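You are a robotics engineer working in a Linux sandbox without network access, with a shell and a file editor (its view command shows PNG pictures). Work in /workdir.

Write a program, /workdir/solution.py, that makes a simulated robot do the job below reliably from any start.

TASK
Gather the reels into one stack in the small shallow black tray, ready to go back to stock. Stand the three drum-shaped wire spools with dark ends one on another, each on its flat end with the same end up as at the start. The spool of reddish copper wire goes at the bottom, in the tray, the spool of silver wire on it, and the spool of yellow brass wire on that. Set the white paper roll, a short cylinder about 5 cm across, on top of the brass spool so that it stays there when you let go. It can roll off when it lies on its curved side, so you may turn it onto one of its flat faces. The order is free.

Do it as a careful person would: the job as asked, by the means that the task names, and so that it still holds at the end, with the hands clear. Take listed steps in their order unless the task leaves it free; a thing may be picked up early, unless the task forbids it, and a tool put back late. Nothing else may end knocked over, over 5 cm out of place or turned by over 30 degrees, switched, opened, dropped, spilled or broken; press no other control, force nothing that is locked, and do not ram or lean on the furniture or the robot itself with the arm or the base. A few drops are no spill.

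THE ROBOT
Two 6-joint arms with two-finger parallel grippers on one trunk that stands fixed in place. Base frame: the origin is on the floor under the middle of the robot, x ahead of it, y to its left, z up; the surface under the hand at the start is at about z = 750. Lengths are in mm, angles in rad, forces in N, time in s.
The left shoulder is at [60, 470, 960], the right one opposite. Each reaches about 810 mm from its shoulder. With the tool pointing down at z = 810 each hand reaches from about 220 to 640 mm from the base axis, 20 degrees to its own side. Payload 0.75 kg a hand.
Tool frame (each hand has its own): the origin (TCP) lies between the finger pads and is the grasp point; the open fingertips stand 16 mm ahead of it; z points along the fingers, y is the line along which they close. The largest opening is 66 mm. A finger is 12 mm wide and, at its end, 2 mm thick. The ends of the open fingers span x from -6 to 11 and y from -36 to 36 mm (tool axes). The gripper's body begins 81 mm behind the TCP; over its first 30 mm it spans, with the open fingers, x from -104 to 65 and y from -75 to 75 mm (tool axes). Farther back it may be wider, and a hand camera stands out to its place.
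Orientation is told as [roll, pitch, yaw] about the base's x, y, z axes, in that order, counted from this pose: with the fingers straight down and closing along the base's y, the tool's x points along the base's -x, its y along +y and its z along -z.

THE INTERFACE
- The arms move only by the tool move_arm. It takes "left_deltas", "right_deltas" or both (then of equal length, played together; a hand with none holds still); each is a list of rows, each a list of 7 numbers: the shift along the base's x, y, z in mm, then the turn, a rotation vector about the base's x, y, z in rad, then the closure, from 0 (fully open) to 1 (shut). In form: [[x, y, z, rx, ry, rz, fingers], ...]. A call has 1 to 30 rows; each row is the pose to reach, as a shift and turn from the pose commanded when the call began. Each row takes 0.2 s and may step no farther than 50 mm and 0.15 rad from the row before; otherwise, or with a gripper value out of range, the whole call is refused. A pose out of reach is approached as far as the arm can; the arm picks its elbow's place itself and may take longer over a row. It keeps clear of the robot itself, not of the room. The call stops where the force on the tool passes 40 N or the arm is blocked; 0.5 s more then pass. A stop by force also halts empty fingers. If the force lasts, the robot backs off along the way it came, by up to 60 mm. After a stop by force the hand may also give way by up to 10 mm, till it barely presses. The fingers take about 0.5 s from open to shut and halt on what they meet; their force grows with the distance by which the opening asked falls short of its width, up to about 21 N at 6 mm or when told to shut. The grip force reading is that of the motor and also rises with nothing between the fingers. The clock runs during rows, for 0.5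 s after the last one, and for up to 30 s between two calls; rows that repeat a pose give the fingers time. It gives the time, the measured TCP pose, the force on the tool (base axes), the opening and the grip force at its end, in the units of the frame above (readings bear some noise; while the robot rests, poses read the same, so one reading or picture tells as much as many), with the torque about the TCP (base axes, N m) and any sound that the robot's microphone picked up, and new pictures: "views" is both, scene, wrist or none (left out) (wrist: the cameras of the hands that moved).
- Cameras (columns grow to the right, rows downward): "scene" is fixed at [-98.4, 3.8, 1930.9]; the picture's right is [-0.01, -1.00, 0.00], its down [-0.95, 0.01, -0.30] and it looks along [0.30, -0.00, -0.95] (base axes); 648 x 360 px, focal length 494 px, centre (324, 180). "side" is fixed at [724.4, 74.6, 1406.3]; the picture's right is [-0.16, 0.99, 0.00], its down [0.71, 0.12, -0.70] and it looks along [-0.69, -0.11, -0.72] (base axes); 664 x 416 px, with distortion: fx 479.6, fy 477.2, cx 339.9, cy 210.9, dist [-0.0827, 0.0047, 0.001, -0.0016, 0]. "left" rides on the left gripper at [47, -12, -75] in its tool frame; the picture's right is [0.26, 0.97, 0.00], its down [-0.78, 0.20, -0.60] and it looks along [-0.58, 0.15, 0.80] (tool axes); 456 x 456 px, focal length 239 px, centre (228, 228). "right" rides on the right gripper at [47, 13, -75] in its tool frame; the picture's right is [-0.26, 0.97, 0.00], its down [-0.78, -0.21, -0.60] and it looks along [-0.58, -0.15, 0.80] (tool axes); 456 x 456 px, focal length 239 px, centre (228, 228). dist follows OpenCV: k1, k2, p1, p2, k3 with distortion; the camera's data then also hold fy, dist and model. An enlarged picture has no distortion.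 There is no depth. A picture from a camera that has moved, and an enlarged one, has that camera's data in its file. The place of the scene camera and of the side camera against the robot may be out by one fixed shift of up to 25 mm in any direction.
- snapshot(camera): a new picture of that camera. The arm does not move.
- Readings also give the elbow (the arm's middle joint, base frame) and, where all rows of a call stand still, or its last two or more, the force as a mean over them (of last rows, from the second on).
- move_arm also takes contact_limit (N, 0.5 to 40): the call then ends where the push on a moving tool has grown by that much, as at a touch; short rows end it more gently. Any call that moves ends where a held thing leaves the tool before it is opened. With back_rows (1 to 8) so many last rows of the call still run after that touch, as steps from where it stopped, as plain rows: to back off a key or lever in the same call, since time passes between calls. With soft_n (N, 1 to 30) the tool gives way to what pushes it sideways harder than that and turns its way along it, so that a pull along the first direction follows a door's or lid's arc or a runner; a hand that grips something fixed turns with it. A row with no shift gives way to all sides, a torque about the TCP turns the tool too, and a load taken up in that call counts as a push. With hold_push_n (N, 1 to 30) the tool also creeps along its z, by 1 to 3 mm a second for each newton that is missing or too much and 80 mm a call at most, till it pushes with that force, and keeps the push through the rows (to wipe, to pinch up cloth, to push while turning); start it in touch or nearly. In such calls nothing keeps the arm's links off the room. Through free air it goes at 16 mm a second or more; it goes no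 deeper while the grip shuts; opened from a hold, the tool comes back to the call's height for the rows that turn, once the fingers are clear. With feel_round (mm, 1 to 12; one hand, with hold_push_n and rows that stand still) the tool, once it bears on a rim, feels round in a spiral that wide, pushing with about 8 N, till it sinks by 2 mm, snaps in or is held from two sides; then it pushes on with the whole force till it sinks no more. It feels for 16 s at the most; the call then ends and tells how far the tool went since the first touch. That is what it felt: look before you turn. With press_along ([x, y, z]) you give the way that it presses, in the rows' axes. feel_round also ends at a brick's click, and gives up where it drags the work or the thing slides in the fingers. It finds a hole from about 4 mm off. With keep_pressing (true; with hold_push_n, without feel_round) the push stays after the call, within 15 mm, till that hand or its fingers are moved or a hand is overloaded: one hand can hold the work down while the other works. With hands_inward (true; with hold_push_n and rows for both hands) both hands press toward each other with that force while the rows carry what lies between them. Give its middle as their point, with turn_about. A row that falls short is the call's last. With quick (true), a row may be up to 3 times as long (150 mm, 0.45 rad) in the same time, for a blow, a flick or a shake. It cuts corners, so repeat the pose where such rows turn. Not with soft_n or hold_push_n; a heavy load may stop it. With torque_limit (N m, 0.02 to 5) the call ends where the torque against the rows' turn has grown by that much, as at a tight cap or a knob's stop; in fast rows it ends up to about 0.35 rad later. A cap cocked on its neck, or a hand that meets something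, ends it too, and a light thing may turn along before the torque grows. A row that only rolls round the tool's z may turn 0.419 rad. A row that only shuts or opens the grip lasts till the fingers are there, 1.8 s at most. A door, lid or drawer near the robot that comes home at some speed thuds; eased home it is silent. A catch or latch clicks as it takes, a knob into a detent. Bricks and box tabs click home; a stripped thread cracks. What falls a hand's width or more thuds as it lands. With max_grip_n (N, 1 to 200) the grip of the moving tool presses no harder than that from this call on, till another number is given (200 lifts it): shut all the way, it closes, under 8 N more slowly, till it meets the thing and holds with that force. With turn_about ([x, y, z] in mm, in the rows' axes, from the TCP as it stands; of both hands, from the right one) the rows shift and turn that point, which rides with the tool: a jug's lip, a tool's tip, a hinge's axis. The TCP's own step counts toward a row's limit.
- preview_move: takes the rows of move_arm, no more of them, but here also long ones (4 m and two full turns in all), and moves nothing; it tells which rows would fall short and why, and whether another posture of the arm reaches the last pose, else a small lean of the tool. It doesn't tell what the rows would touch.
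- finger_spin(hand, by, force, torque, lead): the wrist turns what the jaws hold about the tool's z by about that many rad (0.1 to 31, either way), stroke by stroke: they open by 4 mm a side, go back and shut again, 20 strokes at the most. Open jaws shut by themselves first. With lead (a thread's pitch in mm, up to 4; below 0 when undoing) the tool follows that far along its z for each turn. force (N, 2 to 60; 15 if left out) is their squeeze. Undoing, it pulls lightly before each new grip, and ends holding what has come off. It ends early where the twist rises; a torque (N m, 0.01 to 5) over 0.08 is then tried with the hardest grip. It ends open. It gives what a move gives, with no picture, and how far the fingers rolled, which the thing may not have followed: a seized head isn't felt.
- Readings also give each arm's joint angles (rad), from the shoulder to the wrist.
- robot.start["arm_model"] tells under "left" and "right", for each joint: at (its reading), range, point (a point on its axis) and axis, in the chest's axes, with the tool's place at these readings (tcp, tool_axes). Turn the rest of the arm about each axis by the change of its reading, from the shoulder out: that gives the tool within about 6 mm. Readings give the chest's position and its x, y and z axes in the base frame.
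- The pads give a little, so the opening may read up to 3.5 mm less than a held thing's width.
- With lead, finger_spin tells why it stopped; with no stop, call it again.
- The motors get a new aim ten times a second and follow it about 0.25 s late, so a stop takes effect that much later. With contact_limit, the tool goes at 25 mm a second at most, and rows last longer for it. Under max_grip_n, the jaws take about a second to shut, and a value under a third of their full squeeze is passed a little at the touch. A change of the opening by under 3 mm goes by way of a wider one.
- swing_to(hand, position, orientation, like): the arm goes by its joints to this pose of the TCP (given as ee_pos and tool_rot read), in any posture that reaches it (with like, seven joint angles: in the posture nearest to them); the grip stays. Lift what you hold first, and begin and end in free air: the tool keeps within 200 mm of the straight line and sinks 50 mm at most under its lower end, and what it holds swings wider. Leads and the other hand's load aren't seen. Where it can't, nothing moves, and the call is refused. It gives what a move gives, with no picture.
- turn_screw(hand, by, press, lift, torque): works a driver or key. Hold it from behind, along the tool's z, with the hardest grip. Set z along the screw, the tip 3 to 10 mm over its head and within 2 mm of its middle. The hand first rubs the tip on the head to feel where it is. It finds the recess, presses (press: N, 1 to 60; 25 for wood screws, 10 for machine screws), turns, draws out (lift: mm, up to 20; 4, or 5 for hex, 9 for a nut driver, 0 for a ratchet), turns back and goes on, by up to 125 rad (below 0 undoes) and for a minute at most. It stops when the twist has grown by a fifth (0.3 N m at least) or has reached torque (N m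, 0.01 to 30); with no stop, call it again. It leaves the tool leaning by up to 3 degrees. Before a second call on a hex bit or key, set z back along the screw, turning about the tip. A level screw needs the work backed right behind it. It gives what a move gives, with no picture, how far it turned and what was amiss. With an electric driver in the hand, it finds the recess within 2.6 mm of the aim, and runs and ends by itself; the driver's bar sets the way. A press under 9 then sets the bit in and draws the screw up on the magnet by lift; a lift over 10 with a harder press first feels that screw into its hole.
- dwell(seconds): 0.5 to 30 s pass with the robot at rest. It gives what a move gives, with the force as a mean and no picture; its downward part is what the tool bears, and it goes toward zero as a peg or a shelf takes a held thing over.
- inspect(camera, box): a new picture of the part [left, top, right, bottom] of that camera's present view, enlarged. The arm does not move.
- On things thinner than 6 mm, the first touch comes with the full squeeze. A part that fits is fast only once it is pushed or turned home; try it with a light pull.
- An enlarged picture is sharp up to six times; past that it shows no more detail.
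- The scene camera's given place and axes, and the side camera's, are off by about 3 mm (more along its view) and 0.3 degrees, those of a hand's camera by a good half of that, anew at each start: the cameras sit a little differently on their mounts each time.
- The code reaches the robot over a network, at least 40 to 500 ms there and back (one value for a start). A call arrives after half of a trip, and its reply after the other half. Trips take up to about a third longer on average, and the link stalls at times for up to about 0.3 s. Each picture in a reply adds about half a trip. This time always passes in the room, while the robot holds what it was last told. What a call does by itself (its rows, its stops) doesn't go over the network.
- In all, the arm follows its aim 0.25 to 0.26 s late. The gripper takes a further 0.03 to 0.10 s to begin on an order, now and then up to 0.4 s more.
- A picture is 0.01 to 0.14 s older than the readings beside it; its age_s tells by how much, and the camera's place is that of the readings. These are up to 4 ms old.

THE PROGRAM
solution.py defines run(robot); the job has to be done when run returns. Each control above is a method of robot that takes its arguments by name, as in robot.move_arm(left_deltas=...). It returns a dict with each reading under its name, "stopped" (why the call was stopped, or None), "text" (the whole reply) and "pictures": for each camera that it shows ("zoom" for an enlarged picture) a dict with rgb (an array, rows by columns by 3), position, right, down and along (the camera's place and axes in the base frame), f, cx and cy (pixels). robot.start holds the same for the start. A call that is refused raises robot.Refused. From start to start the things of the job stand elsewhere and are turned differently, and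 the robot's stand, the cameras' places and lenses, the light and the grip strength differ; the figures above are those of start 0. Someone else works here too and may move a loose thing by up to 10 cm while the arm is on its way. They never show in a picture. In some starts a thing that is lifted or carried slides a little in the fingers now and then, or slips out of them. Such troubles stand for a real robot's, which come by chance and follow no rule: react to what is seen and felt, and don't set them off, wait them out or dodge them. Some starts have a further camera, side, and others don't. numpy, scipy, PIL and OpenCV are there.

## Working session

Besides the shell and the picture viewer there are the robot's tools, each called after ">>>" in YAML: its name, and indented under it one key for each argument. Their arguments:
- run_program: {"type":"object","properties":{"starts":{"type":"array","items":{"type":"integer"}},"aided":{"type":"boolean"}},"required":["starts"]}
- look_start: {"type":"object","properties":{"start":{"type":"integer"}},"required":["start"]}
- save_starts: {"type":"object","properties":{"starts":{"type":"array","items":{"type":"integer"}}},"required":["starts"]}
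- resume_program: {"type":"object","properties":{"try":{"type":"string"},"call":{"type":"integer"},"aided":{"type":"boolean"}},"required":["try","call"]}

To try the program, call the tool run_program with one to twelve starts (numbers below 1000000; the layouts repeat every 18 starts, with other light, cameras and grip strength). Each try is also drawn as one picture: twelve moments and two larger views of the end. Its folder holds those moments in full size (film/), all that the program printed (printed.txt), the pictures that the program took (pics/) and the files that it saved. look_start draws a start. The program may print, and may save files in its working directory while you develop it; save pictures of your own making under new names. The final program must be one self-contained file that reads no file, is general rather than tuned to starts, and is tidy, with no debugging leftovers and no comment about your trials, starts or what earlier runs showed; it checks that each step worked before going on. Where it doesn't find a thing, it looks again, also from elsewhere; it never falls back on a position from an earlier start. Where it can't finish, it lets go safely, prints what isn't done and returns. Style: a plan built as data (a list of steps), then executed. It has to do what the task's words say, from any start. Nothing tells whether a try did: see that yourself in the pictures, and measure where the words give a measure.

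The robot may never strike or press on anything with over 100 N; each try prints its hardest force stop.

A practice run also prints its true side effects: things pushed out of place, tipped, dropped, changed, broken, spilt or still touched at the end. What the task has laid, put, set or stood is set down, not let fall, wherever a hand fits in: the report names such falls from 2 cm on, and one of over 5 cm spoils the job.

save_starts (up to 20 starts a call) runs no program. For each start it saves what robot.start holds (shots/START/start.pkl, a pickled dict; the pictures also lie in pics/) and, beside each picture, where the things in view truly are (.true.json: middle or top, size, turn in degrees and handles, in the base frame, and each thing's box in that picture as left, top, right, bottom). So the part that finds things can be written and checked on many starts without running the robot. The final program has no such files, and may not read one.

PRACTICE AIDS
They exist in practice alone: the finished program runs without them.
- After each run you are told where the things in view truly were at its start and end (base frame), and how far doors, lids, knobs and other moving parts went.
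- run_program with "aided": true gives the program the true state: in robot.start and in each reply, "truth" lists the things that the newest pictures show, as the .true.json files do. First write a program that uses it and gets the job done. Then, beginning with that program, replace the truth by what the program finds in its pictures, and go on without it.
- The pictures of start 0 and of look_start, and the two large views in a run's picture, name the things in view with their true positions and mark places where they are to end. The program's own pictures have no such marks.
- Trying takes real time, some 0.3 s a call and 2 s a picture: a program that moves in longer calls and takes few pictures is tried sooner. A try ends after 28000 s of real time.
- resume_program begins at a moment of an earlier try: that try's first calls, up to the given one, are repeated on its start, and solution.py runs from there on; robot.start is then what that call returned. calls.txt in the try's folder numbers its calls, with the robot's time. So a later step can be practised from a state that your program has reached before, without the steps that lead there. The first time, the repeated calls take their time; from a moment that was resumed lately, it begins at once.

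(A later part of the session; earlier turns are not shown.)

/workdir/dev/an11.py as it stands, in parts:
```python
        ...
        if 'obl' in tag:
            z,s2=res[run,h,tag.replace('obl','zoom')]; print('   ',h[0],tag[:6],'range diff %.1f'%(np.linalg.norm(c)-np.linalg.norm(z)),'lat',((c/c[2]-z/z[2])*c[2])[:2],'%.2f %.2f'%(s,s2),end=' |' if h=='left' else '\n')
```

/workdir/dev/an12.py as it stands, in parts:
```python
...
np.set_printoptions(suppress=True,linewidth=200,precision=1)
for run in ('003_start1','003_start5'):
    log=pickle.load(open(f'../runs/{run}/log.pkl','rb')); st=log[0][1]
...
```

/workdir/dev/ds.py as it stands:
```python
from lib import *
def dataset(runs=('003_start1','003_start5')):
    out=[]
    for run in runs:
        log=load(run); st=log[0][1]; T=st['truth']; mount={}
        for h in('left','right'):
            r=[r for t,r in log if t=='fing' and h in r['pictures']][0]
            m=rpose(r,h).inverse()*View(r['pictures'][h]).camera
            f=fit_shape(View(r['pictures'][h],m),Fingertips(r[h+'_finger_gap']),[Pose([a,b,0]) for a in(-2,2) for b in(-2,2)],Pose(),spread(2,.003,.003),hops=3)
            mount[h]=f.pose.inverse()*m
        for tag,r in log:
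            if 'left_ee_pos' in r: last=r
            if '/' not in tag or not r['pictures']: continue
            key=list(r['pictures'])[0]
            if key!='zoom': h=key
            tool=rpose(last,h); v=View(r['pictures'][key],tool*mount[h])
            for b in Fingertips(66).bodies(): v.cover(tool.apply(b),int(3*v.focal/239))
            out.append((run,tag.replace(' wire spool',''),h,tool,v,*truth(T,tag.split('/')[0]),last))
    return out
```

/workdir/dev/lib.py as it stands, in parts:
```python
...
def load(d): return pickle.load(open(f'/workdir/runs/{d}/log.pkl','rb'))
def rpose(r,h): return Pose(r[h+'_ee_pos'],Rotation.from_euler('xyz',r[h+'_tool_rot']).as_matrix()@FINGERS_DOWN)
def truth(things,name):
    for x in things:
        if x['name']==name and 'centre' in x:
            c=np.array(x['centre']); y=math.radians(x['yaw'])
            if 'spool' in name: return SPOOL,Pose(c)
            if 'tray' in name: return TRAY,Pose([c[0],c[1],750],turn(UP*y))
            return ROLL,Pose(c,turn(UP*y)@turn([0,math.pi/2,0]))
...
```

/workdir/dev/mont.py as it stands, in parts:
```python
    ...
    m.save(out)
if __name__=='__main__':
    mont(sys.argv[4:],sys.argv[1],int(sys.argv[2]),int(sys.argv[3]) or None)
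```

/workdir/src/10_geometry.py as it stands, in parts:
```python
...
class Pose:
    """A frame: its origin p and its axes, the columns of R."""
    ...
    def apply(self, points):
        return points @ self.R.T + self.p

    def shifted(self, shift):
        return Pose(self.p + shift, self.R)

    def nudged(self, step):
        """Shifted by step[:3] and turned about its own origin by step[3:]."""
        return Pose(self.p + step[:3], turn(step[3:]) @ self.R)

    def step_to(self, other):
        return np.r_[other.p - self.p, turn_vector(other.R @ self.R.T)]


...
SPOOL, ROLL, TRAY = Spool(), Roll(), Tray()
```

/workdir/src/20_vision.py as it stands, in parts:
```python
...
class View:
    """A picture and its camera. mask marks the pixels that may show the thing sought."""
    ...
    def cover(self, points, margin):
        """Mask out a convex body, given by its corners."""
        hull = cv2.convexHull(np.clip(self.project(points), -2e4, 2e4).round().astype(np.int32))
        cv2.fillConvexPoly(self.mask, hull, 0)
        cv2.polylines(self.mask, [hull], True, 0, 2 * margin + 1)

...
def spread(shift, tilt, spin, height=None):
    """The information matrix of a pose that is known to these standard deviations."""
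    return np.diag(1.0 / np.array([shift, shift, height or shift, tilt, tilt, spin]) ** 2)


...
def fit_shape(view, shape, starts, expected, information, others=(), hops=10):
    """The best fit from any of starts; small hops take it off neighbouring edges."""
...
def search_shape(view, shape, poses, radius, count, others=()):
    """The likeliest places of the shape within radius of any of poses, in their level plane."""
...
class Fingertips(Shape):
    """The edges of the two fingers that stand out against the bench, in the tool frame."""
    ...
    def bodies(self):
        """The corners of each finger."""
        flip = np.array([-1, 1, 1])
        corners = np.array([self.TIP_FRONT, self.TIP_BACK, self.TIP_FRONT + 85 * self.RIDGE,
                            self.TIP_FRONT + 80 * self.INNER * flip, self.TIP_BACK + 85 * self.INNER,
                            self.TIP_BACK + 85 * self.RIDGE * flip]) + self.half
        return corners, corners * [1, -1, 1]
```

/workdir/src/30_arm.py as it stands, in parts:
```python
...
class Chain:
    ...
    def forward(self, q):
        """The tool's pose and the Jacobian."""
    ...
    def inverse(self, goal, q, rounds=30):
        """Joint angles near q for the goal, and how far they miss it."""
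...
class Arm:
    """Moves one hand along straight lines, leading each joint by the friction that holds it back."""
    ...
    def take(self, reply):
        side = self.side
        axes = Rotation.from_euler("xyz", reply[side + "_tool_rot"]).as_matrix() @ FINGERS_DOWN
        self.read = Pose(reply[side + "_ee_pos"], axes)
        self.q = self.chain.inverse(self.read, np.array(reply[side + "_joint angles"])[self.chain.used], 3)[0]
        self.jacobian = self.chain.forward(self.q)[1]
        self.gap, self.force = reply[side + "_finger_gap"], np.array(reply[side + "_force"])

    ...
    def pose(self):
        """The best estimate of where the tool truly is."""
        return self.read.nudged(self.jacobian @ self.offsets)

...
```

```bash
cd /workdir; cat > dev/an13.py <<'E'
from lib import *
L=pickle.load(open('/workdir/runs/004_start2/mv.pkl','rb'))
np.set_printoptions(precision=1,suppress=True,linewidth=250)
for j in (0,1,2):
  print('joint',j,'  want  moved  lag0 lag1 sag0')
  for k,(side,q0,qg,q1,l0,l1,s0,it) in enumerate(L[:36]):
    print('%2d it%d  %7.1f %7.1f | %6.1f %6.1f | %6.1f'%(k//3,it,1e3*(qg-q0)[j],1e3*(q1-q0)[j],1e3*l0[j],1e3*l1[j],1e3*s0[j]))
E
cd dev; python3 an13.py
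```

```text
joint 0   want  moved  lag0 lag1 sag0
 0 it0    321.8   320.5 |    0.0    4.7 |    0.0
 0 it1      1.2     1.4 |    4.7    4.3 |    1.2
 0 it2     -0.2    -2.7 |    4.3    2.9 |    1.2
 1 it0      2.7     0.8 |    2.9    6.5 |    1.2
 1 it1      1.9     1.2 |    6.5    6.9 |    3.0
 1 it2      0.7     0.3 |    6.9    6.6 |    3.4
 2 it0     -3.6    -9.4 |    6.6    5.6 |    3.4
 2 it1      5.8    10.4 |    5.6    7.8 |    9.1
 2 it2     -4.6    -6.4 |    7.8    2.8 |    4.3
 3 it0      8.2    10.1 |    2.8    7.5 |    6.0
 3 it1     -1.9    -5.1 |    7.5    3.7 |    4.0
 3 it2      3.3     5.9 |    3.7    7.5 |    7.2
 4 it0     -4.8    -9.0 |    7.5    4.9 |    4.3
 4 it1      4.2     8.6 |    4.9    7.2 |    8.4
 4 it2     -4.4    -7.2 |    7.2    3.2 |    3.7
 5 it0      0.5     0.3 |    3.2    8.4 |    6.4
 5 it1      0.2    -0.3 |    8.4    7.7 |    6.4
 5 it2      0.5     0.6 |    7.7    8.3 |    6.4
 6 it0      9.0     6.6 |    8.3   12.1 |    6.4
 6 it1      2.5     3.1 |   12.1   11.2 |    8.6
 6 it2     -0.6    -0.6 |   11.2    4.9 |    7.7
 7 it0    -16.3   -15.7 |    4.9    3.4 |    7.7
 7 it1     -0.6    -0.5 |    3.4    3.8 |    6.9
 7 it2     -0.2     0.0 |    3.8    5.3 |    6.9
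 8 it0      9.0    12.3 |    5.3    7.0 |    6.9
 8 it1     -3.2    -6.1 |    7.0    2.8 |    3.5
 8 it2      2.9     6.7 |    2.8    5.4 |    6.3
 9 it0     -4.1    -8.5 |    5.4    3.0 |    2.2
 9 it1      4.4     5.5 |    3.0    8.5 |    6.5
 9 it2     -1.2     0.2 |    8.5    0.2 |    5.0
10 it0     -1.3    -3.8 |    0.2    2.5 |    3.5
10 it1      2.5     5.5 |    2.5    6.4 |    6.0
10 it2     -3.0    -8.8 |    6.4    5.3 |    2.9
11 it0     59.8    67.4 |    5.3    4.4 |    8.6
11 it1     -7.6   -13.9 |    4.4    3.8 |    0.9
11 it2      6.4    10.4 |    3.8    6.6 |    7.3
joint 1   want  moved  lag0 lag1 sag0
 0 it0    100.5    93.9 |    0.0   22.8 |    0.0
 0 it1      6.6     8.0 |   22.8   21.1 |    6.8
 0 it2     -1.5    -0.1 |   21.1  -11.9 |    5.1
 1 it0     69.1    69.0 |  -11.9   19.7 |    3.7
 1 it1      0.1     0.2 |   19.7    5.4 |    3.7
 1 it2     -0.1     0.5 |    5.4    2.1 |    3.7
 2 it0     -3.2     0.9 |    2.1  -16.3 |    3.7
 2 it1     -4.1    -0.1 |  -16.3  -20.0 |   -0.3
 2 it2     -3.9    -1.4 |  -20.0  -21.5 |   -4.0
 3 it0     -8.0   -10.6 |  -21.5  -19.8 |   -6.5
 3 it1      2.6    -0.9 |  -19.8   15.6 |   -3.8
 3 it2      3.5     4.1 |   15.6   14.2 |   -0.4
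 4 it0      2.9     0.1 |   14.2   17.8 |   -1.1
 4 it1      2.8     2.8 |   17.8   17.9 |    1.8
 4 it2      0.1    -0.8 |   17.9    4.1 |    1.9
 5 it0      4.5     1.7 |    4.1   20.4 |    1.9
 5 it1      2.7     1.8 |   20.4   21.3 |    4.4
 5 it2      0.9     3.8 |   21.3   17.4 |    5.3
 6 it0     -1.5    -0.2 |   17.4  -15.0 |    2.4
 6 it1     -1.3    -0.8 |  -15.0  -15.1 |    1.0
 6 it2     -0.5    -0.2 |  -15.1   -9.4 |    0.9
 7 it0     12.7    13.5 |   -9.4   16.0 |    0.9
 7 it1     -0.9    -0.2 |   16.0  -16.6 |   -0.0
 7 it2     -0.6    -1.5 |  -16.6  -11.8 |   -0.6
 8 it0    -47.1   -46.6 |  -11.8  -17.1 |   -0.6
 8 it1     -0.5    -1.2 |  -17.1  -11.2 |   -1.1
 8 it2      0.7    -0.1 |  -11.2   12.3 |   -1.1
 9 it0     56.1    48.3 |   12.3   22.6 |   -1.1
 9 it1      7.8     9.0 |   22.6   21.4 |    6.6
 9 it2     -1.2    -0.7 |   21.4  -10.9 |    5.4
10 it0    -73.4   -66.0 |  -10.9  -18.5 |    4.7
10 it1     -7.4    -9.4 |  -18.5  -16.4 |   -2.5
10 it2      2.1     0.7 |  -16.4   16.1 |   -0.4
11 it0    462.7   463.6 |   16.1   15.1 |    0.8
11 it1     -1.0     0.6 |   15.1  -17.9 |   -0.9
11 it2     -1.5    -2.1 |  -17.9  -16.6 |   -1.9
joint 2   want  moved  lag0 lag1 sag0
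 0 it0    311.1   327.0 |    0.0   -6.3 |    0.0
 0 it1    -15.9   -25.1 |   -6.3  -15.9 |  -15.8
 0 it2      9.2    18.6 |  -15.9   -6.3 |   -6.4
 1 it0     38.0    39.9 |   -6.3   -7.8 |  -15.7
 1 it1     -1.9   -15.9 |   -7.8  -12.9 |  -17.3
 1 it2     14.0    24.3 |  -12.9   -6.4 |   -3.4
 2 it0     -9.8   -18.1 |   -6.4  -14.8 |  -13.6
 2 it1      8.3     5.7 |  -14.8    6.6 |   -5.3
 2 it2      2.6     4.1 |    6.6    3.9 |   -2.9
 3 it0      6.9    11.4 |    3.9    0.3 |   -4.5
 3 it1     -4.5    -1.9 |    0.3  -20.9 |   -9.2
 3 it2     -2.6   -10.6 |  -20.9  -10.7 |  -11.4
 4 it0      3.9    15.3 |  -10.7   -5.1 |   -3.2
 4 it1    -11.4   -22.2 |   -5.1  -13.3 |  -14.6
 4 it2     10.7    20.0 |  -13.3   -5.1 |   -3.8
 5 it0    -22.0   -24.4 |   -5.1  -19.9 |  -13.1
 5 it1      2.4     9.3 |  -19.9   -7.6 |  -10.4
 5 it2     -6.9   -12.9 |   -7.6  -18.0 |  -17.1
 6 it0     21.4    24.5 |  -18.0   -4.4 |  -10.9
 6 it1     -3.1   -12.6 |   -4.4  -14.0 |  -13.9
 6 it2      9.6    21.9 |  -14.0   -8.6 |   -4.5
 7 it0    -32.0   -41.6 |   -8.6  -16.3 |  -16.5
 7 it1      9.6    11.4 |  -16.3    0.7 |   -6.8
 7 it2     -1.8    -1.2 |    0.7  -18.3 |   -8.8
 8 it0    -11.5   -12.4 |  -18.3  -17.8 |   -9.3
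 8 it1      1.0    10.9 |  -17.8   -8.6 |   -8.3
 8 it2     -9.9   -17.3 |   -8.6  -17.9 |  -18.1
 9 it0     40.3    51.7 |  -17.9  -12.1 |  -10.5
 9 it1    -11.3   -21.8 |  -12.1  -20.5 |  -21.6
 9 it2     10.4    19.7 |  -20.5  -11.0 |  -11.0
10 it0    -52.8   -64.8 |  -11.0  -17.7 |  -20.2
10 it1     12.0    15.9 |  -17.7   -2.8 |   -8.2
10 it2     -3.9    -7.2 |   -2.8  -16.5 |  -12.3
11 it0   -851.5  -841.6 |  -16.5  -26.8 |   -8.7
11 it1    -10.0   -24.4 |  -26.8  -13.3 |  -17.3
11 it2     14.4    27.3 |  -13.3   -8.5 |   -3.8
```

```bash
cd /workdir; cat dev/exp_base.py | head -80; cat > dev/an14.py <<'E'
from ds import *
for run in ('003_start1',):
    log=load(run)
    print([t for t,r in log])
    r=[r for t,r in log if 'zoom' in r['pictures']][0]
    print({k:v for k,v in r['pictures']['zoom'].items() if k!='rgb'}); print(r.keys())
    print(log[0][1]['arm_model']['left'])
E
cd dev; python3 an14.py; cat ../runs/004_start2/out.txt | tail -2
```

```text
import numpy as np, pickle, math, time
from scipy.spatial.transform import Rotation as Rot
R0=np.diag([-1.,1.,-1.])
def tool_R(rpy): return Rot.from_euler('xyz',rpy).as_matrix()@R0
def aim(yaw,tilt):
    return Rot.from_euler('z',yaw).as_matrix()@Rot.from_euler('y',-tilt).as_matrix()@R0
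class X:
    def __init__(s,robot):
        s.r=robot; s.last=robot.start; s.grip={'left':0.,'right':0.}; s.log=[]
        s.cmd={h:s.pose(h) for h in ('left','right')}
    def pose(s,h): return np.array(s.last[h+'_ee_pos'],float),tool_R(s.last[h+'_tool_rot'])
    def rec(s,tag,rep):
        s.log.append((tag,dict({k:v for k,v in rep.items()},cmd=dict(s.cmd))))
        if 'left_ee_pos' in rep: s.last=rep
        return rep
    def go(s,h,p,R,tag='',step=35.,hold=0,rel=False,**kw):
        p0,Rc=s.cmd[h] if not rel else s.pose(h)
        d=np.array(p,float)-p0; rv=Rot.from_matrix(R@Rc.T).as_rotvec()
        n=int(max(1,math.ceil(np.linalg.norm(d)/step),math.ceil(np.linalg.norm(rv)/0.13)))
        rows=[[*(d*(i+1)/n),*(rv*(i+1)/n),s.grip[h]] for i in range(n)]
        rows+= [rows[-1]]*hold
        rep=s.r.move_arm(**{h+'_deltas':[[float(x) for x in r] for r in rows]},**kw)
        s.cmd[h]=(s.cmd[h][0]+d,Rot.from_rotvec(rv).as_matrix()@s.cmd[h][1])
        s.rec(tag,rep)
        pm,Rm=s.pose(h)
        print(tag,h,'t',rep['time_s'],'cmd',s.cmd[h][0].round(1),'err',(pm-s.cmd[h][0]).round(1),'rot',np.degrees(Rot.from_matrix(Rm@s.cmd[h][1].T).as_rotvec()).round(1),'F',rep[h+'_force'],'gap',rep[h+'_finger_gap'],rep[h+'_grip_force'],rep['stopped'] or '')
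        return rep
    def fingers(s,h,g,tag='',n=3,**kw):
        s.grip[h]=g
        rep=s.r.move_arm(**{h+'_deltas':[[0,0,0,0,0,0,g]]*n},**kw); s.rec(tag,rep)
        print(tag,h,'pos',rep[h+'_ee_pos'],'F',rep[h+'_force'],'gap',rep[h+'_finger_gap'],rep[h+'_grip_force'],rep['stopped'] or '')
        return rep
    def save(s): pickle.dump(s.log,open('log.pkl','wb'))
def thing(rep,name):
    t=rep['truth']
    if isinstance(t,dict): t=t.get('things',t)
    for x in t:
        if x['name']==name and 'centre' in x: return x
['start', 'park', 'brass wire spool/obl', 'brass wire spool/zoom', 'brass wire spool/high', 'brass wire spool/low', 'brass wire spool/dwell', 'brass wire spool/dwell', 'brass wire spool/tilt', 'brass wire spool/yaw', 'brass wire spool/up', 'copper wire spool/obl', 'copper wire spool/zoom', 'copper wire spool/high', 'copper wire spool/low', 'copper wire spool/dwell', 'copper wire spool/dwell', 'copper wire spool/tilt', 'copper wire spool/yaw', 'copper wire spool/up', 'black tray/obl', 'black tray/zoom', 'black tray/high', 'black tray/low', 'black tray/dwell', 'black tray/dwell', 'black tray/up', 'park', 'fing', 'fz', 'f25', 'f100', 'f0', 'park', 'silver wire spool/obl', 'silver wire spool/zoom', 'silver wire spool/high', 'silver wire spool/low', 'silver wire spool/dwell', 'silver wire spool/dwell', 'silver wire spool/tilt', 'silver wire spool/yaw', 'silver wire spool/up', 'tag roll/obl', 'tag roll/zoom', 'tag roll/high', 'tag roll/low', 'tag roll/dwell', 'tag roll/dwell', 'tag roll/tilt', 'tag roll/yaw', 'tag roll/up', 'black tray/obl', 'black tray/zoom', 'black tray/high', 'black tray/low', 'black tray/dwell', 'black tray/dwell', 'black tray/tilt', 'black tray/yaw', 'black tray/up', 'park', 'fing', 'fz', 'f25', 'f100', 'f0', 'park']
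{'position': array([195.7, 285.1, 972.9]), 'right': array([ 0.6,  0.8, -0. ]), 'down': array([ 0.7, -0.5,  0.6]), 'along': array([ 0.5, -0.3, -0.8]), 'f': 1028.7, 'cx': 350.6, 'cy': 159.2, 'age_s': 0.108}
dict_keys(['stopped', 'text', '4.30 times; it has an f, cx and cy of its own', 'truth', 'pictures', 'cmd'])
{'at': [0.93323, 0.4297, 0.0, 1.20986, -0.00017, 1.51547, 0.93235], 'range': [[-3.05433, 3.05433], [-1.81514, 1.22173], [0.0, 0.0], [0.03491, 3.10669], [-3.05433, 3.05433], [-1.8326, 2.19911], [-3.05433, 3.05433]], 'point': [[60.0, 470.0, -48.1], [60.0, 470.0, 0.0], [60.0, 470.0, 0.0], [166.6, 326.1, 247.9], [285.4, 165.7, 234.1], [344.8, 85.6, 227.3], [344.0, 86.7, 122.5]], 'axis': [[0.0, 0.0, -1.0], [0.8035, 0.5953, 0.0], [0.0, 0.0, 0.0], [0.8035, 0.5953, 0.0], [-0.5938, 0.8016, 0.0688], [0.8035, 0.5952, 0.0003], [0.0079, -0.011, 0.9999]], 'slides': [False, False, False, False, False, False, False], 'tcp': [343.3, 87.8, 27.5], 'tool_axes': [[-1.0, 0.0001, 0.0071], [0.0002, 0.9999, 0.011], [-0.0071, 0.011, -0.9999]]}
[120, -50, 840] right hand would fall short: row 20, 21, 22 (row 20: the arm would meet the robot's body; short by 4.0 mm and 0.0 rad; no clear posture reac
[180, -50, 830] right hand would fall short: row 20, 21, 22, 23, 24, 25, 26, 27 (row 20: the arm would meet the robot's body; short by 4.0 mm and 0.0 rad; n
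```

```bash
cd /workdir; cat > dev/an15.py <<'E'
import json,glob,numpy as np
for s in range(18):
    T={}
    for f in glob.glob(f'/workdir/shots/{s}/pics/*.true.json'):
        d=json.load(open(f)); d=d if isinstance(d,list) else d.get('things',d)
        for x in d: T[x['name']]=x
    line='%2d '%s
    for n,x in T.items():
        c=x.get('centre') or x.get('top') or x.get('middle')
        if c is None: continue
        if any(k in n for k in('spool','roll','black tray')): line+='%s(%d,%d%s) '%(n[:3] if 'black' not in n else 'TRAY',c[0],c[1],'' if 'spool' in n else ',%d'%x['yaw'])
    line+=' || '
    for n,x in T.items():
        c=x.get('centre') or x.get('top') or x.get('middle')
        if c is None or any(k in n for k in('spool','roll','black tray')): continue
        sz=x.get('size',[0,0,0])
        if c[2]+sz[2]/2>770: line+='%s(%d,%d;%dx%d top%d) '%(n.split()[-1][:5],c[0],c[1],sz[0],sz[1],c[2]+sz[2]/2)
    print(line)
E
python3 dev/an15.py
```

```text
 0 cop(294,57) TRAY(396,-20,-89) sil(242,-50) bra(357,169) tag(336,-179,-160)  || key(491,-359;0x0 top796) box(562,-355;0x0 top828) stamp(585,55;62x32 top828) box(558,-355;250x159 top804) 
 1 cop(220,-8) TRAY(393,-23,-93) sil(279,-104) bra(317,156) tag(306,-332,130)  || stamp(585,5;62x32 top828) lid(545,265;84x84 top823) box(545,265;76x76 top796) 
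 2 cop(252,67) TRAY(385,30,86) sil(273,-104) bra(335,239) tag(376,-126,91)  || lid(545,315;84x84 top823) box(545,315;76x76 top796) jug(560,465;173x120 top894) print(710,297;0x0 top831) stamp(585,55;62x32 top828) 
 3 cop(245,130) TRAY(388,-59,102) sil(218,-99) bra(371,215) tag(287,-323,22)  || lid(545,315;84x84 top823) box(545,315;76x76 top796) jug(560,465;173x120 top894) print(710,297;0x0 top831) stamp(585,55;62x32 top828) 
 4 cop(387,120) TRAY(505,59,87) sil(343,-59) bra(433,285) tag(475,-215,-41)  || lid(645,415;84x84 top823) box(645,415;76x76 top796) stamp(685,155;62x32 top828) jug(660,565;173x120 top894) switc(759,200;0x0 top774) 
 5 cop(337,-15) TRAY(454,-120,92) sil(313,-156) bra(372,96) tag(455,-296,-69)  || key(541,-409;0x0 top796) stamp(635,5;62x32 top828) lid(595,265;84x84 top823) box(612,-405;0x0 top828) box(595,265;76x76 top796) 
 6 cop(306,214) TRAY(425,24,152) sil(285,-37) bra(406,237) tag(473,-113,-107)  || lid(595,365;84x84 top823) box(595,365;76x76 top796) jug(610,515;173x120 top894) print(760,347;0x0 top831) 
 7 cop(248,127) TRAY(376,86,115) sil(227,-81) bra(357,235) tag(424,-48,-122)  || lid(545,365;84x84 top823) box(545,365;76x76 top796) jug(560,515;173x120 top894) 
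 8 cop(252,92) TRAY(378,-16,-107) sil(241,-140) bra(340,110) tag(386,-252,-173)  || lid(545,265;84x84 top823) box(545,265;76x76 top796) stamp(585,5;62x32 top828) 
 9 cop(233,89) TRAY(391,33,-73) sil(222,-124) bra(294,175) tag(235,-262,-31)  || lid(545,265;84x84 top823) box(545,265;76x76 top796) jug(560,415;173x120 top894) 
10 cop(324,27) TRAY(448,-20,-73) sil(352,-226) bra(408,133) tag(463,-216,96)  || key(541,-359;0x0 top796) box(612,-355;0x0 top828) box(608,-355;250x159 top804) stamp(635,55;62x32 top828) 
11 cop(287,97) TRAY(456,26,-79) sil(386,-111) bra(411,225) tag(465,-302,-154)  || lid(595,315;84x84 top823) box(595,315;76x76 top796) 
12 cop(343,11) TRAY(437,-63,-90) sil(298,-119) bra(379,205) tag(419,-206,-71)  || key(541,-409;0x0 top796) box(612,-405;0x0 top828) stamp(635,5;62x32 top828) box(608,-405;250x159 top804) 
13 cop(322,147) TRAY(412,-22,-87) sil(297,-74) bra(386,254) tag(320,-266,10)  || lid(595,315;84x84 top823) box(595,315;76x76 top796) jug(610,465;173x120 top894) 
14 cop(309,76) TRAY(381,-53,-109) sil(228,-120) bra(362,211) tag(296,-310,-96)  || key(491,-359;0x0 top796) box(562,-355;0x0 top828) stamp(585,55;62x32 top828) box(558,-355;250x159 top804) 
15 cop(301,120) TRAY(453,19,96) sil(337,-92) bra(372,265) tag(431,-296,102)  || key(541,-359;0x0 top796) stamp(635,55;62x32 top828) box(612,-355;0x0 top828) lid(595,315;84x84 top823) 
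16 cop(247,21) TRAY(376,-23,108) sil(249,-136) bra(288,140) tag(367,-255,74)  || key(491,-359;0x0 top796) stamp(585,55;62x32 top828) box(562,-355;0x0 top828) lid(545,315;84x84 top823) 
17 cop(244,110) TRAY(398,31,74) sil(233,-60) bra(273,197) tag(239,-277,14)  || lid(545,315;84x84 top823) box(545,315;76x76 top796) stamp(585,55;62x32 top828) 
```

```bash
cd /workdir; cat > dev/an16.py <<'E'
from lib import *
np.set_printoptions(precision=1,suppress=True,linewidth=250)
class R: pass
def cross(v): return np.array([[0,-v[2],v[1]],[v[2],0,-v[0]],[-v[1],v[0],0.]])
def meas(run):
    """fits with wide priors, camera by reading"""
    log=load(run); st=log[0][1]; T=st['truth']; rb=R(); rb.start=st; out=[]
    arms={h:Arm(rb,h) for h in('left','right')}; mount={}; nominal={}
    for h in arms:
        r=[r for t,r in log if t=='fing' and h in r['pictures']][0]
        m=nominal[h]=rpose(r,h).inverse()*View(r['pictures'][h]).camera
        f=fit_shape(View(r['pictures'][h],m),Fingertips(r[h+'_finger_gap']),[Pose([a,b,0]) for a in(-2,2) for b in(-2,2)],Pose(),spread(2,.003,.003),hops=3)
        mount[h]=f.pose.inverse()*m
    for tag,r in log:
        if 'left_ee_pos' in r: last=r
        if '/' not in tag or not r['pictures']: continue
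        key=list(r['pictures'])[0]
        if key!='zoom': h=key
        a=arms[h]; a.take(last)
        tool=View(r['pictures'][key]).camera*nominal[h].inverse()
        q=a.chain.inverse(tool,a.q)[0]
        v=View(r['pictures'][key],tool*mount[h])
        for b in Fingertips(66).bodies(): v.cover(tool.apply(b),int(3*v.focal/239))
        shape,tp=truth(T,tag.split('/')[0])
        inf=spread(15,.04,.1,10)
        st_=search_shape(v,shape,[tp.shifted([0,0,dz]).nudged(np.r_[0,0,0,0,0,y]) for dz in(-8,0,8) for y in ((0,) if shape is SPOOL else (-.08,0,.08))],25,4)
        if not st_: continue
        f=fit_shape(v,shape,st_,tp,inf,hops=25)
        out.append((tag.replace(' wire spool',''),h,key,tool,q,a.chain.forward(q)[1],tp,f))
    return out
if __name__=='__main__':
    D={run:meas(run) for run in('003_start1','003_start5')}
    pickle.dump({k:[(t,h,key,(tool.p,tool.R),q,J,(tp.p,tp.R),(f.pose.p,f.pose.R),f.information,f.support,f.seen) for t,h,key,tool,q,J,tp,f in v] for k,v in D.items()},open('meas.pkl','wb'))
    for k,v in D.items():
        for t,h,key,tool,q,J,tp,f in v:
            e=tp.step_to(f.pose); sd=np.sqrt(np.diag(np.linalg.inv(f.information)))
            print(k[-1],h[0],'%-18s'%t,'%.2f %.2f'%(f.support,f.seen),e[:3],np.degrees(e[3:]),' sd',sd[:3],np.degrees(sd[3:]))
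E
cd dev; time python3 an16.py
```

```text
1 l brass/obl          0.81 1.00 [-4.2  7.3 -1.7] [1.3 0.1 0. ]  sd [0.7 0.7 1.2] [0.9 1.  5.7]
1 l brass/zoom         0.80 0.99 [-1.7  4.7 -1.3] [1.2 0.2 0. ]  sd [0.2 0.2 0.3] [0.2 0.3 5.7]
1 l brass/high         0.85 1.01 [2.4 3.1 0.6] [0.8 0.7 0.1]  sd [0.2 0.2 0.7] [0.9 0.8 5.7]
1 l brass/low          0.84 0.98 [ 0.6  4.8 -2.4] [ 0.7 -0.   0. ]  sd [0.1 0.1 0.5] [0.8 0.7 5.7]
1 l brass/tilt         0.79 1.02 [0.5 3.4 0.5] [ 0.5 -0.3 -0. ]  sd [0.1 0.1 0.3] [0.5 0.5 5.7]
1 l brass/yaw          0.85 1.02 [0.2 4.8 1.3] [1.2 0.1 0. ]  sd [0.2 0.1 0.5] [0.8 0.6 5.7]
1 l copper/obl         0.77 1.00 [-5.4  4.  -2.3] [ 1.  -0.3 -0.1]  sd [0.4 1.  1.3] [1.  1.  5.7]
1 l copper/zoom        0.75 0.99 [-1.1  5.6 -2.2] [ 1.3 -0.3  0.1]  sd [0.1 0.3 0.3] [0.2 0.4 5.7]
1 l copper/high        0.77 1.00 [ 4.2  1.8 -0.5] [ 1.4 -0.1  0. ]  sd [0.2 0.2 0.8] [0.8 1.  5.7]
1 l copper/low         0.75 0.98 [ 2.4  5.8 -4.3] [ 1.3 -0.6 -0. ]  sd [0.2 0.1 0.5] [0.7 0.9 5.7]
1 l copper/tilt        0.72 1.00 [ 1.6  4.8 -0.7] [ 0.7 -0.5 -0.1]  sd [0.1 0.2 0.3] [0.5 0.6 5.7]
1 l copper/yaw         0.79 1.00 [2.1 5.8 0.4] [ 1.2 -0.1 -0. ]  sd [0.2 0.2 0.5] [0.9 0.7 5.7]
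1 l black tray/obl     0.95 0.98 [ 4.5  7.4 -2.4] [ 1.3 -0.2 -0.3]  sd [1.  0.9 1.6] [0.8 1.  0.9]
1 l black tray/zoom    0.86 1.00 [ 0.3  4.9 -2.1] [ 1.6  0.3 -0.8]  sd [0.5 0.4 0.8] [0.4 0.5 0.4]
1 l black tray/high    0.98 0.66 [ 3.7  1.5 -1.5] [ 1.  -0.3 -1. ]  sd [0.7 0.5 1.2] [1.4 1.  1. ]
1 l black tray/low     0.97 0.66 [ 0.9  4.4 -4.6] [ 1.7 -0.1 -0.9]  sd [0.5 0.7 0.8] [1.  0.7 0.8]
1 r silver/obl         0.82 1.00 [-11.4  11.4   0.6] [-0.1 -1.6  0.2]  sd [0.6 1.  1.3] [1.  1.  5.7]
1 r silver/zoom        0.81 0.99 [-7.7  8.8  2.3] [-0.6 -2.3 -0.2]  sd [0.1 0.2 0.3] [0.4 0.3 5.7]
1 r silver/high        0.85 1.02 [5.5 4.2 0.7] [-0.1 -2.1  0.2]  sd [0.2 0.2 0.8] [0.8 0.9 5.7]
1 r silver/low         0.85 1.02 [ 1.4  2.2 -2.7] [ 0.  -2.1 -0.2]  sd [0.1 0.2 0.5] [0.7 0.7 5.7]
1 r silver/tilt        0.82 1.00 [-1.1  4.1  2. ] [-0.4 -3.2 -0. ]  sd [0.1 0.2 0.4] [0.6 0.5 5.7]
1 r silver/yaw         0.84 0.99 [1.5 2.3 1. ] [-0.7 -2.2 -0.1]  sd [0.2 0.1 0.5] [0.9 0.6 5.7]
1 r tag roll/obl       0.84 1.00 [ 0.4 -0.3  2.2] [-1.7 -1.7  5.3]  sd [1.2 0.7 1.6] [1.7 1.7 0.7]
1 r tag roll/zoom      0.89 1.00 [-0.5  3.2  3.3] [-1.8 -1.8  5.8]  sd [0.2 0.1 0.3] [1.6 1.6 0.2]
1 r tag roll/high      0.84 1.00 [ 9.8 -0.5  0.2] [-2.  -2.   5.7]  sd [0.4 0.2 1. ] [1.7 1.6 0.4]
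1 r tag roll/low       0.86 1.00 [ 3.5 -1.4 -2.9] [-1.6 -1.6  6.5]  sd [0.2 0.1 0.6] [1.7 1.6 0.3]
1 r tag roll/tilt      0.84 1.00 [2.5 0.4 2.8] [-2.2 -2.3  6.8]  sd [0.2 0.1 0.4] [1.7 1.6 0.3]
1 r tag roll/yaw       0.85 1.00 [ 2.6 -1.3  1.7] [-1.4 -1.4  6.2]  sd [0.2 0.1 0.6] [1.7 1.6 0.3]
1 r black tray/obl     0.92 1.00 [-8.1 13.9 -0.4] [-1.3 -0.9  6.4]  sd [1.  1.2 1.8] [0.9 1.  0.9]
1 r black tray/zoom    0.89 1.00 [-6.9  9.4  1.2] [-1.3 -2.   6.2]  sd [0.4 0.5 0.7] [0.4 0.5 0.4]
1 r black tray/high    0.89 0.93 [ 4.7  3.6 -0.1] [-1.8 -0.8  5.3]  sd [0.3 0.2 0.9] [1.  1.7 0.4]
1 r black tray/low     0.88 0.89 [ 1.6  1.4 -3.4] [-1.6 -1.5  5.6]  sd [0.3 0.3 0.7] [0.8 1.4 0.3]
1 r black tray/tilt    0.91 0.78 [-0.8  3.5  1.8] [-1.4 -2.   6. ]  sd [0.4 0.2 0.8] [0.5 1.2 0.4]
1 r black tray/yaw     0.88 0.82 [ 1.7  0.6 -0. ] [-1.6 -1.7  4.9]  sd [0.2 0.4 0.4] [1.  1.  0.4]
5 l brass/obl          0.81 1.01 [ 7.  -2.2  7.5] [-1.  -0.6  0. ]  sd [0.8 0.8 1.2] [0.9 1.  5.7]
5 l brass/zoom         0.81 1.01 [ 8.1 -2.   7.4] [-1.5 -1.   0.2]  sd [0.2 0.2 0.3] [0.2 0.3 5.7]
5 l brass/high         0.83 0.98 [ 0.5 -9.5  3.5] [-1.4 -0.7 -0.2]  sd [0.2 0.2 0.8] [1.  1.  5.7]
5 l brass/low          0.83 1.02 [-0.8 -8.7  3.4] [-1.9 -1.1 -0.1]  sd [0.1 0.1 0.5] [0.7 0.7 5.7]
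5 l brass/tilt         0.78 1.00 [-2.  -8.1  5.7] [-2.2  0.4  0.2]  sd [0.2 0.2 0.4] [0.6 0.6 5.7]
5 l brass/yaw          0.84 1.02 [-1.2 -8.2  3.9] [-1.5 -1.   0.1]  sd [0.2 0.1 0.5] [0.8 0.6 5.7]
5 l copper/obl         0.83 1.00 [ 7.  -4.6  8.8] [-1.5 -0.5 -0. ]  sd [0.6 0.9 1.1] [0.9 0.9 5.7]
5 l copper/zoom        0.81 0.99 [ 7.6 -4.8  8.2] [-1.9 -0.7  0.2]  sd [0.2 0.2 0.3] [0.2 0.3 5.7]
5 l copper/high        0.78 0.99 [ -1.7 -10.7   5.2] [-1.4 -1.  -0.1]  sd [0.2 0.2 0.8] [0.9 1.  5.7]
5 l copper/low         0.79 0.99 [-2.7 -9.5  4.6] [-2.1 -0.7 -0. ]  sd [0.2 0.2 0.5] [0.7 0.8 5.7]
5 l copper/tilt        0.81 1.00 [-3.3 -8.8  6.8] [-2.4  0.6  0.2]  sd [0.1 0.2 0.3] [0.5 0.5 5.7]
5 l copper/yaw         0.83 1.01 [-2.7 -9.1  4.9] [-1.7 -0.8  0.1]  sd [0.1 0.1 0.5] [0.8 0.6 5.7]
5 l black tray/obl     0.96 1.00 [ 7.2 -4.3  8.9] [-1.2 -0.1  5.5]  sd [0.9 1.  1.5] [0.7 1.2 0.6]
5 l black tray/zoom    0.89 1.00 [ 7.4 -4.5  8.7] [-1.4 -0.2  5.4]  sd [0.4 0.4 0.7] [0.3 0.5 0.3]
5 l black tray/high    0.96 1.00 [  2.8 -10.9   9.2] [-2.   0.9  5.1]  sd [0.5 0.5 1. ] [0.6 1.1 0.4]
5 l black tray/low     0.93 0.90 [ 1.1 -5.1  5.5] [-2.1  0.7  5.2]  sd [0.5 0.7 0.7] [0.4 0.8 0.4]
5 r silver/obl         0.80 0.99 [  2.1 -14.   -4.5] [-2.3  0.5  0.1]  sd [0.8 0.7 1.3] [1.  1.  5.7]
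5 r silver/zoom        0.76 1.00 [  2.8 -14.6  -4.2] [-3.   0.5  0. ]  sd [0.2 0.2 0.3] [0.3 0.4 5.7]
5 r silver/high        0.85 1.01 [  3.7 -14.2   2.7] [-2.5 -0.   0.2]  sd [0.2 0.2 0.7] [0.8 0.8 5.7]
5 r silver/low         0.85 1.00 [  3.1 -10.7   1.8] [-2.6  0.1 -0.1]  sd [0.1 0.1 0.4] [0.7 0.7 5.7]
5 r silver/tilt        0.83 0.99 [ 1.3 -8.6 -1.6] [-2.5  1.1  0.1]  sd [0.1 0.1 0.3] [0.5 0.5 5.7]
5 r silver/yaw         0.84 1.02 [  3.1 -10.6   2. ] [-2.6  0.2 -0. ]  sd [0.2 0.1 0.5] [0.7 0.6 5.7]
5 r tag roll/obl       0.87 1.00 [-3.  -9.4 -5.7] [-0.9 -0.4  1.1]  sd [1.1 0.5 1.4] [1.4 2.2 1.1]
5 r tag roll/zoom      0.90 1.00 [-3.8 -8.8 -4.9] [-1.5 -0.6  0.6]  sd [0.3 0.1 0.3] [0.9 2.1 0.3]
5 r tag roll/high      0.78 1.00 [-2.6 -8.2 -0.4] [1.1 0.4 1. ]  sd [0.3 0.2 1. ] [1.  2.1 0.4]
5 r tag roll/low       0.81 1.00 [-1.6 -6.4  0.6] [-1.5 -0.6  0.4]  sd [0.2 0.3 0.5] [1.2 2.2 0.5]
5 r tag roll/tilt      0.81 1.00 [-2.2 -3.3 -2.5] [-1.1 -0.4  0.8]  sd [0.3 0.2 0.4] [1.1 2.1 0.5]
5 r tag roll/yaw       0.76 1.00 [-1.3 -7.1  0.6] [-3.6 -1.4 -0.3]  sd [0.2 0.1 0.6] [0.9 2.1 0.4]
5 r black tray/obl     0.92 1.00 [ -0.4 -11.9  -6. ] [-2.5  0.1  1.4]  sd [1.1 0.6 1.6] [1.1 0.9 1.1]
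5 r black tray/zoom    0.84 1.00 [ -0.6 -12.8  -5.1] [-3.2 -0.2  1.2]  sd [0.6 0.3 0.8] [0.5 0.4 0.5]
5 r black tray/high    0.96 0.97 [  2.  -12.1   1. ] [-2.5  0.4  1. ]  sd [0.3 0.3 0.7] [1.  1.4 0.4]
5 r black tray/low     0.94 0.89 [ 1.8 -9.7  0.7] [-2.8  0.7  1. ]  sd [0.2 0.4 0.5] [0.7 1.1 0.3]
5 r black tray/tilt    0.88 0.81 [-0.1 -7.1 -2.4] [-2.7  1.2  1.2]  sd [0.3 0.3 0.5] [0.6 0.8 0.4]
5 r black tray/yaw     0.92 0.81 [ 1.5 -9.6  1.4] [-3.   0.9  0.9]  sd [0.2 0.4 0.4] [0.9 0.8 0.3]
real	0m14.782s
user	0m14.670s
sys	0m0.202s
```

```bash
cd /workdir; cat > dev/an17.py <<'E'
from lib import *
np.set_printoptions(precision=1,suppress=True,linewidth=250)
D=pickle.load(open('meas.pkl','rb'))
def cross(v): return np.array([[0,-v[2],v[1]],[v[2],0,-v[0]],[-v[1],v[0],0.]])
for run,v in D.items():
  for hand in('left','right'):
    rows=[x for x in v if x[1]==hand and x[2]!='zoom']
    for model in('off','off+shift','off+shift+play'):
        As=[];ys=[];Ws=[];prev=None; play=np.zeros(6)
        for t,h,key,tool,q,J,tp,fp,inf,sup,seen in rows:
            tool,tp,fp=Pose(*tool),Pose(*tp),Pose(*fp)
            A=np.eye(6);A[:3,3:]=-cross(tp.p-tool.p)
            if prev is not None: play=np.clip(play+(q-prev)/0.01,-1,1)
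            prev=q
            H=-A@J
            if 'shift' in model: H=np.c_[H,-np.eye(6)[:,:3]*200]
            if 'play' in model: H=np.c_[H,-A@J*play*.3]
            C=np.linalg.inv(inf)+np.diag([.5,.5,.5,.005,.005,.005 if 'tray' in t or 'roll' in t else 10])**2
            if 'roll' in t: C+=np.diag([0,0,0,1,1,0])
            As.append(H);ys.append(tp.step_to(fp));Ws.append(np.linalg.inv(C))
        n=As[0].shape[1]
        N=sum(a.T@w@a for a,w in zip(As,Ws))+np.eye(n)/.04**2; x=np.linalg.solve(N,sum(a.T@w@y for a,w,y in zip(As,Ws,ys)))
        res=np.array([y-a@x for a,y in zip(As,ys)])
        print(run,hand,model,'x(mrad)',x*1e3,' rms',res[:,:3].std(0),np.degrees(np.median(abs(res[:,3:5]),0)))
        if model=='off+shift':
            for r,x_ in zip(rows,res): print('      %-18s'%r[0],x_[:3],np.degrees(x_[3:]))
E
cd dev; python3 an17.py | grep -v '^   '; python3 an17.py | sed -n 1,45p
```

```text
003_start1 left off x(mrad) [ 2.5  0.7 -5.9 10.4 -2.8 13.1]  rms [2.3 2.1 1.7] [0.5 0.2]
003_start1 left off+shift x(mrad) [  1.5  -3.6  -8.4  10.    3.9  13.2  -2.2  -1.7 -13. ]  rms [2.3 2.1 1.6] [0.5 0.2]
003_start1 left off+shift+play x(mrad) [ -9.9   9.6 -30.8  17.7   7.6  12.5 -38.6  17.2 -19.3 -18.5 -12.5 -13.5 -12.3  -8.4   8.8]  rms [2.  1.8 0.9] [0.2 0.2]
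003_start1 right off x(mrad) [-23.8  -0.9  -0.5  46.1  13.7  70.2]  rms [1.8 2.4 1.6] [0.5 0.3]
003_start1 right off+shift x(mrad) [-18.   -6.5   5.2  47.   20.2  73.7  22.5   4.7  -3.2]  rms [1.7 2.2 1.7] [0.3 0.5]
003_start1 right off+shift+play x(mrad) [-16.6  -7.1   4.3  46.7  22.1  76.7  23.2   2.7  -8.6  -2.   -8.4 -15.9  -2.2 -20.2  14.4]  rms [1.5 1.8 1.2] [0.3 0.4]
003_start5 left off x(mrad) [ -8.   12.4  -9.1  -8.1  28.1 -83.7]  rms [1.  0.8 1.1] [0.3 0.3]
003_start5 left off+shift x(mrad) [  2.    1.1  -8.9  -5.2  39.5 -77.9  30.   12.9 -28.9]  rms [0.7 0.5 1. ] [0.2 0.3]
003_start5 left off+shift+play x(mrad) [  1.6  -2.2  -7.2  -5.2  41.9 -74.1  30.7   8.8 -34.   -1.4   3.1  -0.7  -1.5  -5.2  14.6]  rms [0.5 0.4 0.9] [0.2 0.3]
003_start5 right off x(mrad) [ -1.3  -6.4  13.2  36.4 -37.3  -8. ]  rms [0.4 2.1 1.5] [0.4 0.7]
003_start5 right off+shift x(mrad) [-10.2   1.5  -8.3  32.8 -39.1 -12.5 -50.4  -9.5 -13.3]  rms [0.3 0.4 0.8] [0.6 0.4]
003_start5 right off+shift+play x(mrad) [-10.4   0.2  -8.6  32.7 -36.5 -13.  -49.3  -8.  -16.2  -0.1   1.7  -1.1  -0.3  -1.8  -3.8]  rms [0.4 0.4 0.7] [0.5 0.4]
003_start1 left off x(mrad) [ 2.5  0.7 -5.9 10.4 -2.8 13.1]  rms [2.3 2.1 1.7] [0.5 0.2]
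003_start1 left off+shift x(mrad) [  1.5  -3.6  -8.4  10.    3.9  13.2  -2.2  -1.7 -13. ]  rms [2.3 2.1 1.6] [0.5 0.2]
      brass/obl          [-3.1  3.6 -0.2] [0.6 0.2 1. ]
      brass/high         [ 1.5 -2.   1.7] [0.1 0.8 1. ]
      brass/low          [ 0.2 -0.  -1.4] [0. 0. 1.]
      brass/tilt         [ 0.7 -1.1  1.5] [-0.2 -0.1  1. ]
      brass/yaw          [-0.3  0.   2.2] [0.5 0.2 1. ]
      copper/obl         [-6.  -0.  -0.3] [0.4 0.1 0.8]
      copper/high        [ 1.1 -2.5  1.2] [0.8 0.2 0.9]
      copper/low         [-0.2  1.5 -2.7] [ 0.7 -0.3  0.9]
      copper/tilt        [-0.3  0.4  0.9] [0.  0.  0.9]
      copper/yaw         [-0.5  1.6  2. ] [0.6 0.2 0.9]
      black tray/obl     [4.3 3.4 0.1] [ 0.6 -0.   0.6]
      black tray/high    [ 1.7 -3.7  0.9] [ 0.1  0.1 -0.2]
      black tray/low     [-0.4 -0.3 -2.4] [ 0.8  0.4 -0. ]
003_start1 left off+shift+play x(mrad) [ -9.9   9.6 -30.8  17.7   7.6  12.5 -38.6  17.2 -19.3 -18.5 -12.5 -13.5 -12.3  -8.4   8.8]  rms [2.  1.8 0.9] [0.2 0.2]
003_start1 right off x(mrad) [-23.8  -0.9  -0.5  46.1  13.7  70.2]  rms [1.8 2.4 1.6] [0.5 0.3]
003_start1 right off+shift x(mrad) [-18.   -6.5   5.2  47.   20.2  73.7  22.5   4.7  -3.2]  rms [1.7 2.2 1.7] [0.3 0.5]
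      silver/obl         [-4.3  1.7 -1.9] [ 0.1  0.9 -6.5]
      silver/high        [1.3 1.7 1.6] [ 0.2  0.5 -6.2]
      silver/low         [ 0.1 -0.7 -1.6] [ 0.2  0.4 -6.9]
      silver/tilt        [-0.2 -0.1  1.5] [ 0.3  0.2 -6.9]
      silver/yaw         [ 0.1 -1.   1.7] [-0.4  0.3 -6.8]
      tag roll/obl       [-0.7 -5.8 -1.3] [-0.2  0.4 -1.1]
      tag roll/high      [3.9 3.1 0.2] [-0.6  0.1 -1. ]
      tag roll/low       [-0.2  0.4 -2.6] [-0.4  0.3 -0.5]
      tag roll/tilt      [-0.4  0.8  1.4] [ 0.   0.3 -0.2]
      tag roll/yaw       [-1.2 -0.   1.7] [-0.1  0.6 -0.9]
      black tray/obl     [-1.8  3.7 -2.2] [-0.7  1.7 -0. ]
      black tray/high    [0.9 1.7 1.4] [-1.1  2.1 -0.3]
      black tray/low     [ 0.3 -0.9 -1.8] [-0.9  1.3 -0.3]
      black tray/tilt    [ 0.  -0.3  1.8] [-0.1  1.5 -0.4]
      black tray/yaw     [ 0.3 -2.   1.3] [-0.9  1.1 -1. ]
003_start1 right off+shift+play x(mrad) [-16.6  -7.1   4.3  46.7  22.1  76.7  23.2   2.7  -8.6  -2.   -8.4 -15.9  -2.2 -20.2  14.4]  rms [1.5 1.8 1.2] [0.3 0.4]
003_start5 left off x(mrad) [ -8.   12.4  -9.1  -8.1  28.1 -83.7]  rms [1.  0.8 1.1] [0.3 0.3]
003_start5 left off+shift x(mrad) [  2.    1.1  -8.9  -5.2  39.5 -77.9  30.   12.9 -28.9]  rms [0.7 0.5 1. ] [0.2 0.3]
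      brass/obl          [-0.7  0.3 -0.2] [ 0.4  0.4 -4.7]
      brass/high         [ 0.7  0.2 -0.4] [ 0.   0.2 -5. ]
      brass/low          [ 0.5 -0.3 -0.5] [-0.4 -0.2 -4.9]
      brass/tilt         [ 0.6 -0.2 -0.5] [ 0.2  0.4 -4.4]
      brass/yaw          [ 0.1  0.1 -0.2] [ 0.1 -0.  -4.7]
      copper/obl         [-0.8  0.4  1.2] [ 0.1  0.3 -4.8]
      copper/high        [-0.3  0.4  1.3] [ 0.3 -0.4 -4.8]
      copper/low         [-0.4 -0.1  0.7] [-0.5 -0.1 -4.7]
      copper/tilt        [-0.  -0.3  0.7] [-0.2  0.1 -4.4]
```

```bash
cd /workdir; cat > dev/an18.py <<'E'
from lib import *
L=pickle.load(open('/workdir/runs/004_start2/mv.pkl','rb'))
for blk in range(4):
  B=L[33*blk:33*blk+33]
  for j in range(6):
    up=[(1e3*(q1-q0)[j],1e3*l1[j]) for s,q0,qg,q1,l0,l1,s0,it in B]
    f=lambda c:np.array([l for m,l in up if c(m)])
    p,n,P,N=f(lambda m:3<m<25),f(lambda m:-25<m<-3),f(lambda m:m>25),f(lambda m:m<-25)
    st=lambda a:'%6.1f±%3.1f(%2d)'%(a.mean(),a.std(),len(a)) if len(a) else ' '*14
    print(blk,j,'small+',st(p),'small-',st(n),'big+',st(P),'big-',st(N),' half %.1f'%((p.mean()-n.mean())/2 if len(p) and len(n) else np.nan))
E
cd dev; python3 an18.py 2>/dev/null
```

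```text
0 0 small+    8.1±2.0(10) small-    3.7±1.1(10) big+    4.7±0.0( 1) big-                 half 2.2
0 1 small+   18.0±2.8( 5) small-  -18.1±1.7( 2) big+   21.7±1.4( 3) big-  -17.8±0.7( 2)  half 18.1
0 2 small+   -3.9±4.9(14) small-  -16.0±3.0(11) big+   -8.8±2.4( 3) big-  -16.6±0.8( 3)  half 6.1
0 3 small+  -13.6±3.0(12) small-  -15.3±3.0(13) big+                big-                 half 0.9
0 4 small+    2.1±3.5(10) small-   -1.0±3.6(13) big+    5.9±0.3( 2) big-   -0.6±3.2( 3)  half 1.6
0 5 small+   17.0±5.2( 9) small-   13.3±4.0(11) big+   14.2±0.0( 1) big-    4.2±0.0( 1)  half 1.9
1 0 small+    7.3±0.7( 6) small-    3.8±0.9(10) big+    7.2±2.8( 2) big-                 half 1.8
1 1 small+   14.1±2.0( 9) small-  -32.4±3.4( 7) big+   16.0±1.1( 3) big-  -35.5±2.4( 2)  half 23.3
1 2 small+  -11.8±5.3(11) small-  -25.2±5.9(12) big+  -14.2±4.1( 3) big-  -22.7±6.6( 5)  half 6.7
1 3 small+  -11.7±1.5(13) small-  -12.9±2.1(13) big+                big-                 half 0.6
1 4 small+   10.8±3.8(13) small-    6.0±3.9(12) big+   15.3±2.7( 3) big-    9.4±0.4( 2)  half 2.4
1 5 small+   10.6±2.3(11) small-    7.4±3.4(10) big+   12.5±0.0( 1) big-    6.2±0.0( 1)  half 1.6
2 0 small+   12.2±1.8(11) small-    9.3±1.4(11) big+                big-    9.1±0.3( 2)  half 1.5
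2 1 small+   24.6±3.3( 6) small-  -10.7±1.8( 4) big+   24.6±2.0( 2) big-   -2.5±15.7( 3)  half 17.7
2 2 small+   -4.6±3.7(12) small-  -16.9±4.3(13) big+   -0.2±1.2( 3) big-  -14.0±0.0( 1)  half 6.1
2 3 small+  -26.7±2.1(10) small-  -29.1±1.6(11) big+                big-  -27.7±0.0( 1)  half 1.2
2 4 small+   -8.3±2.9(12) small-  -13.6±3.9(13) big+  -11.5±0.0( 2) big-  -16.6±0.5( 3)  half 2.6
2 5 small+   32.1±2.8(10) small-   27.6±4.1( 9) big+   29.7±3.8( 2) big-   25.9±4.7( 2)  half 2.3
3 0 small+   10.0±0.7(10) small-    5.7±0.6(11) big+    8.2±0.0( 1) big-                 half 2.2
3 1 small+   17.2±2.9(11) small-  -27.4±3.4( 7) big+   19.8±0.0( 1) big-  -34.3±0.0( 1)  half 22.3
3 2 small+   -8.8±6.0(11) small-  -23.9±3.9( 9) big+   -8.8±8.5( 4) big-  -24.0±5.2( 6)  half 7.5
3 3 small+  -20.1±1.9( 7) small-  -22.7±2.5( 9) big+                big-                 half 1.3
3 4 small+   -0.5±3.6( 9) small-   -5.0±3.7( 9) big+   -2.1±4.8( 4) big-   -3.3±5.9( 3)  half 2.2
3 5 small+   18.5±2.7(10) small-   14.0±2.5( 9) big+                big-                 half 2.2
```

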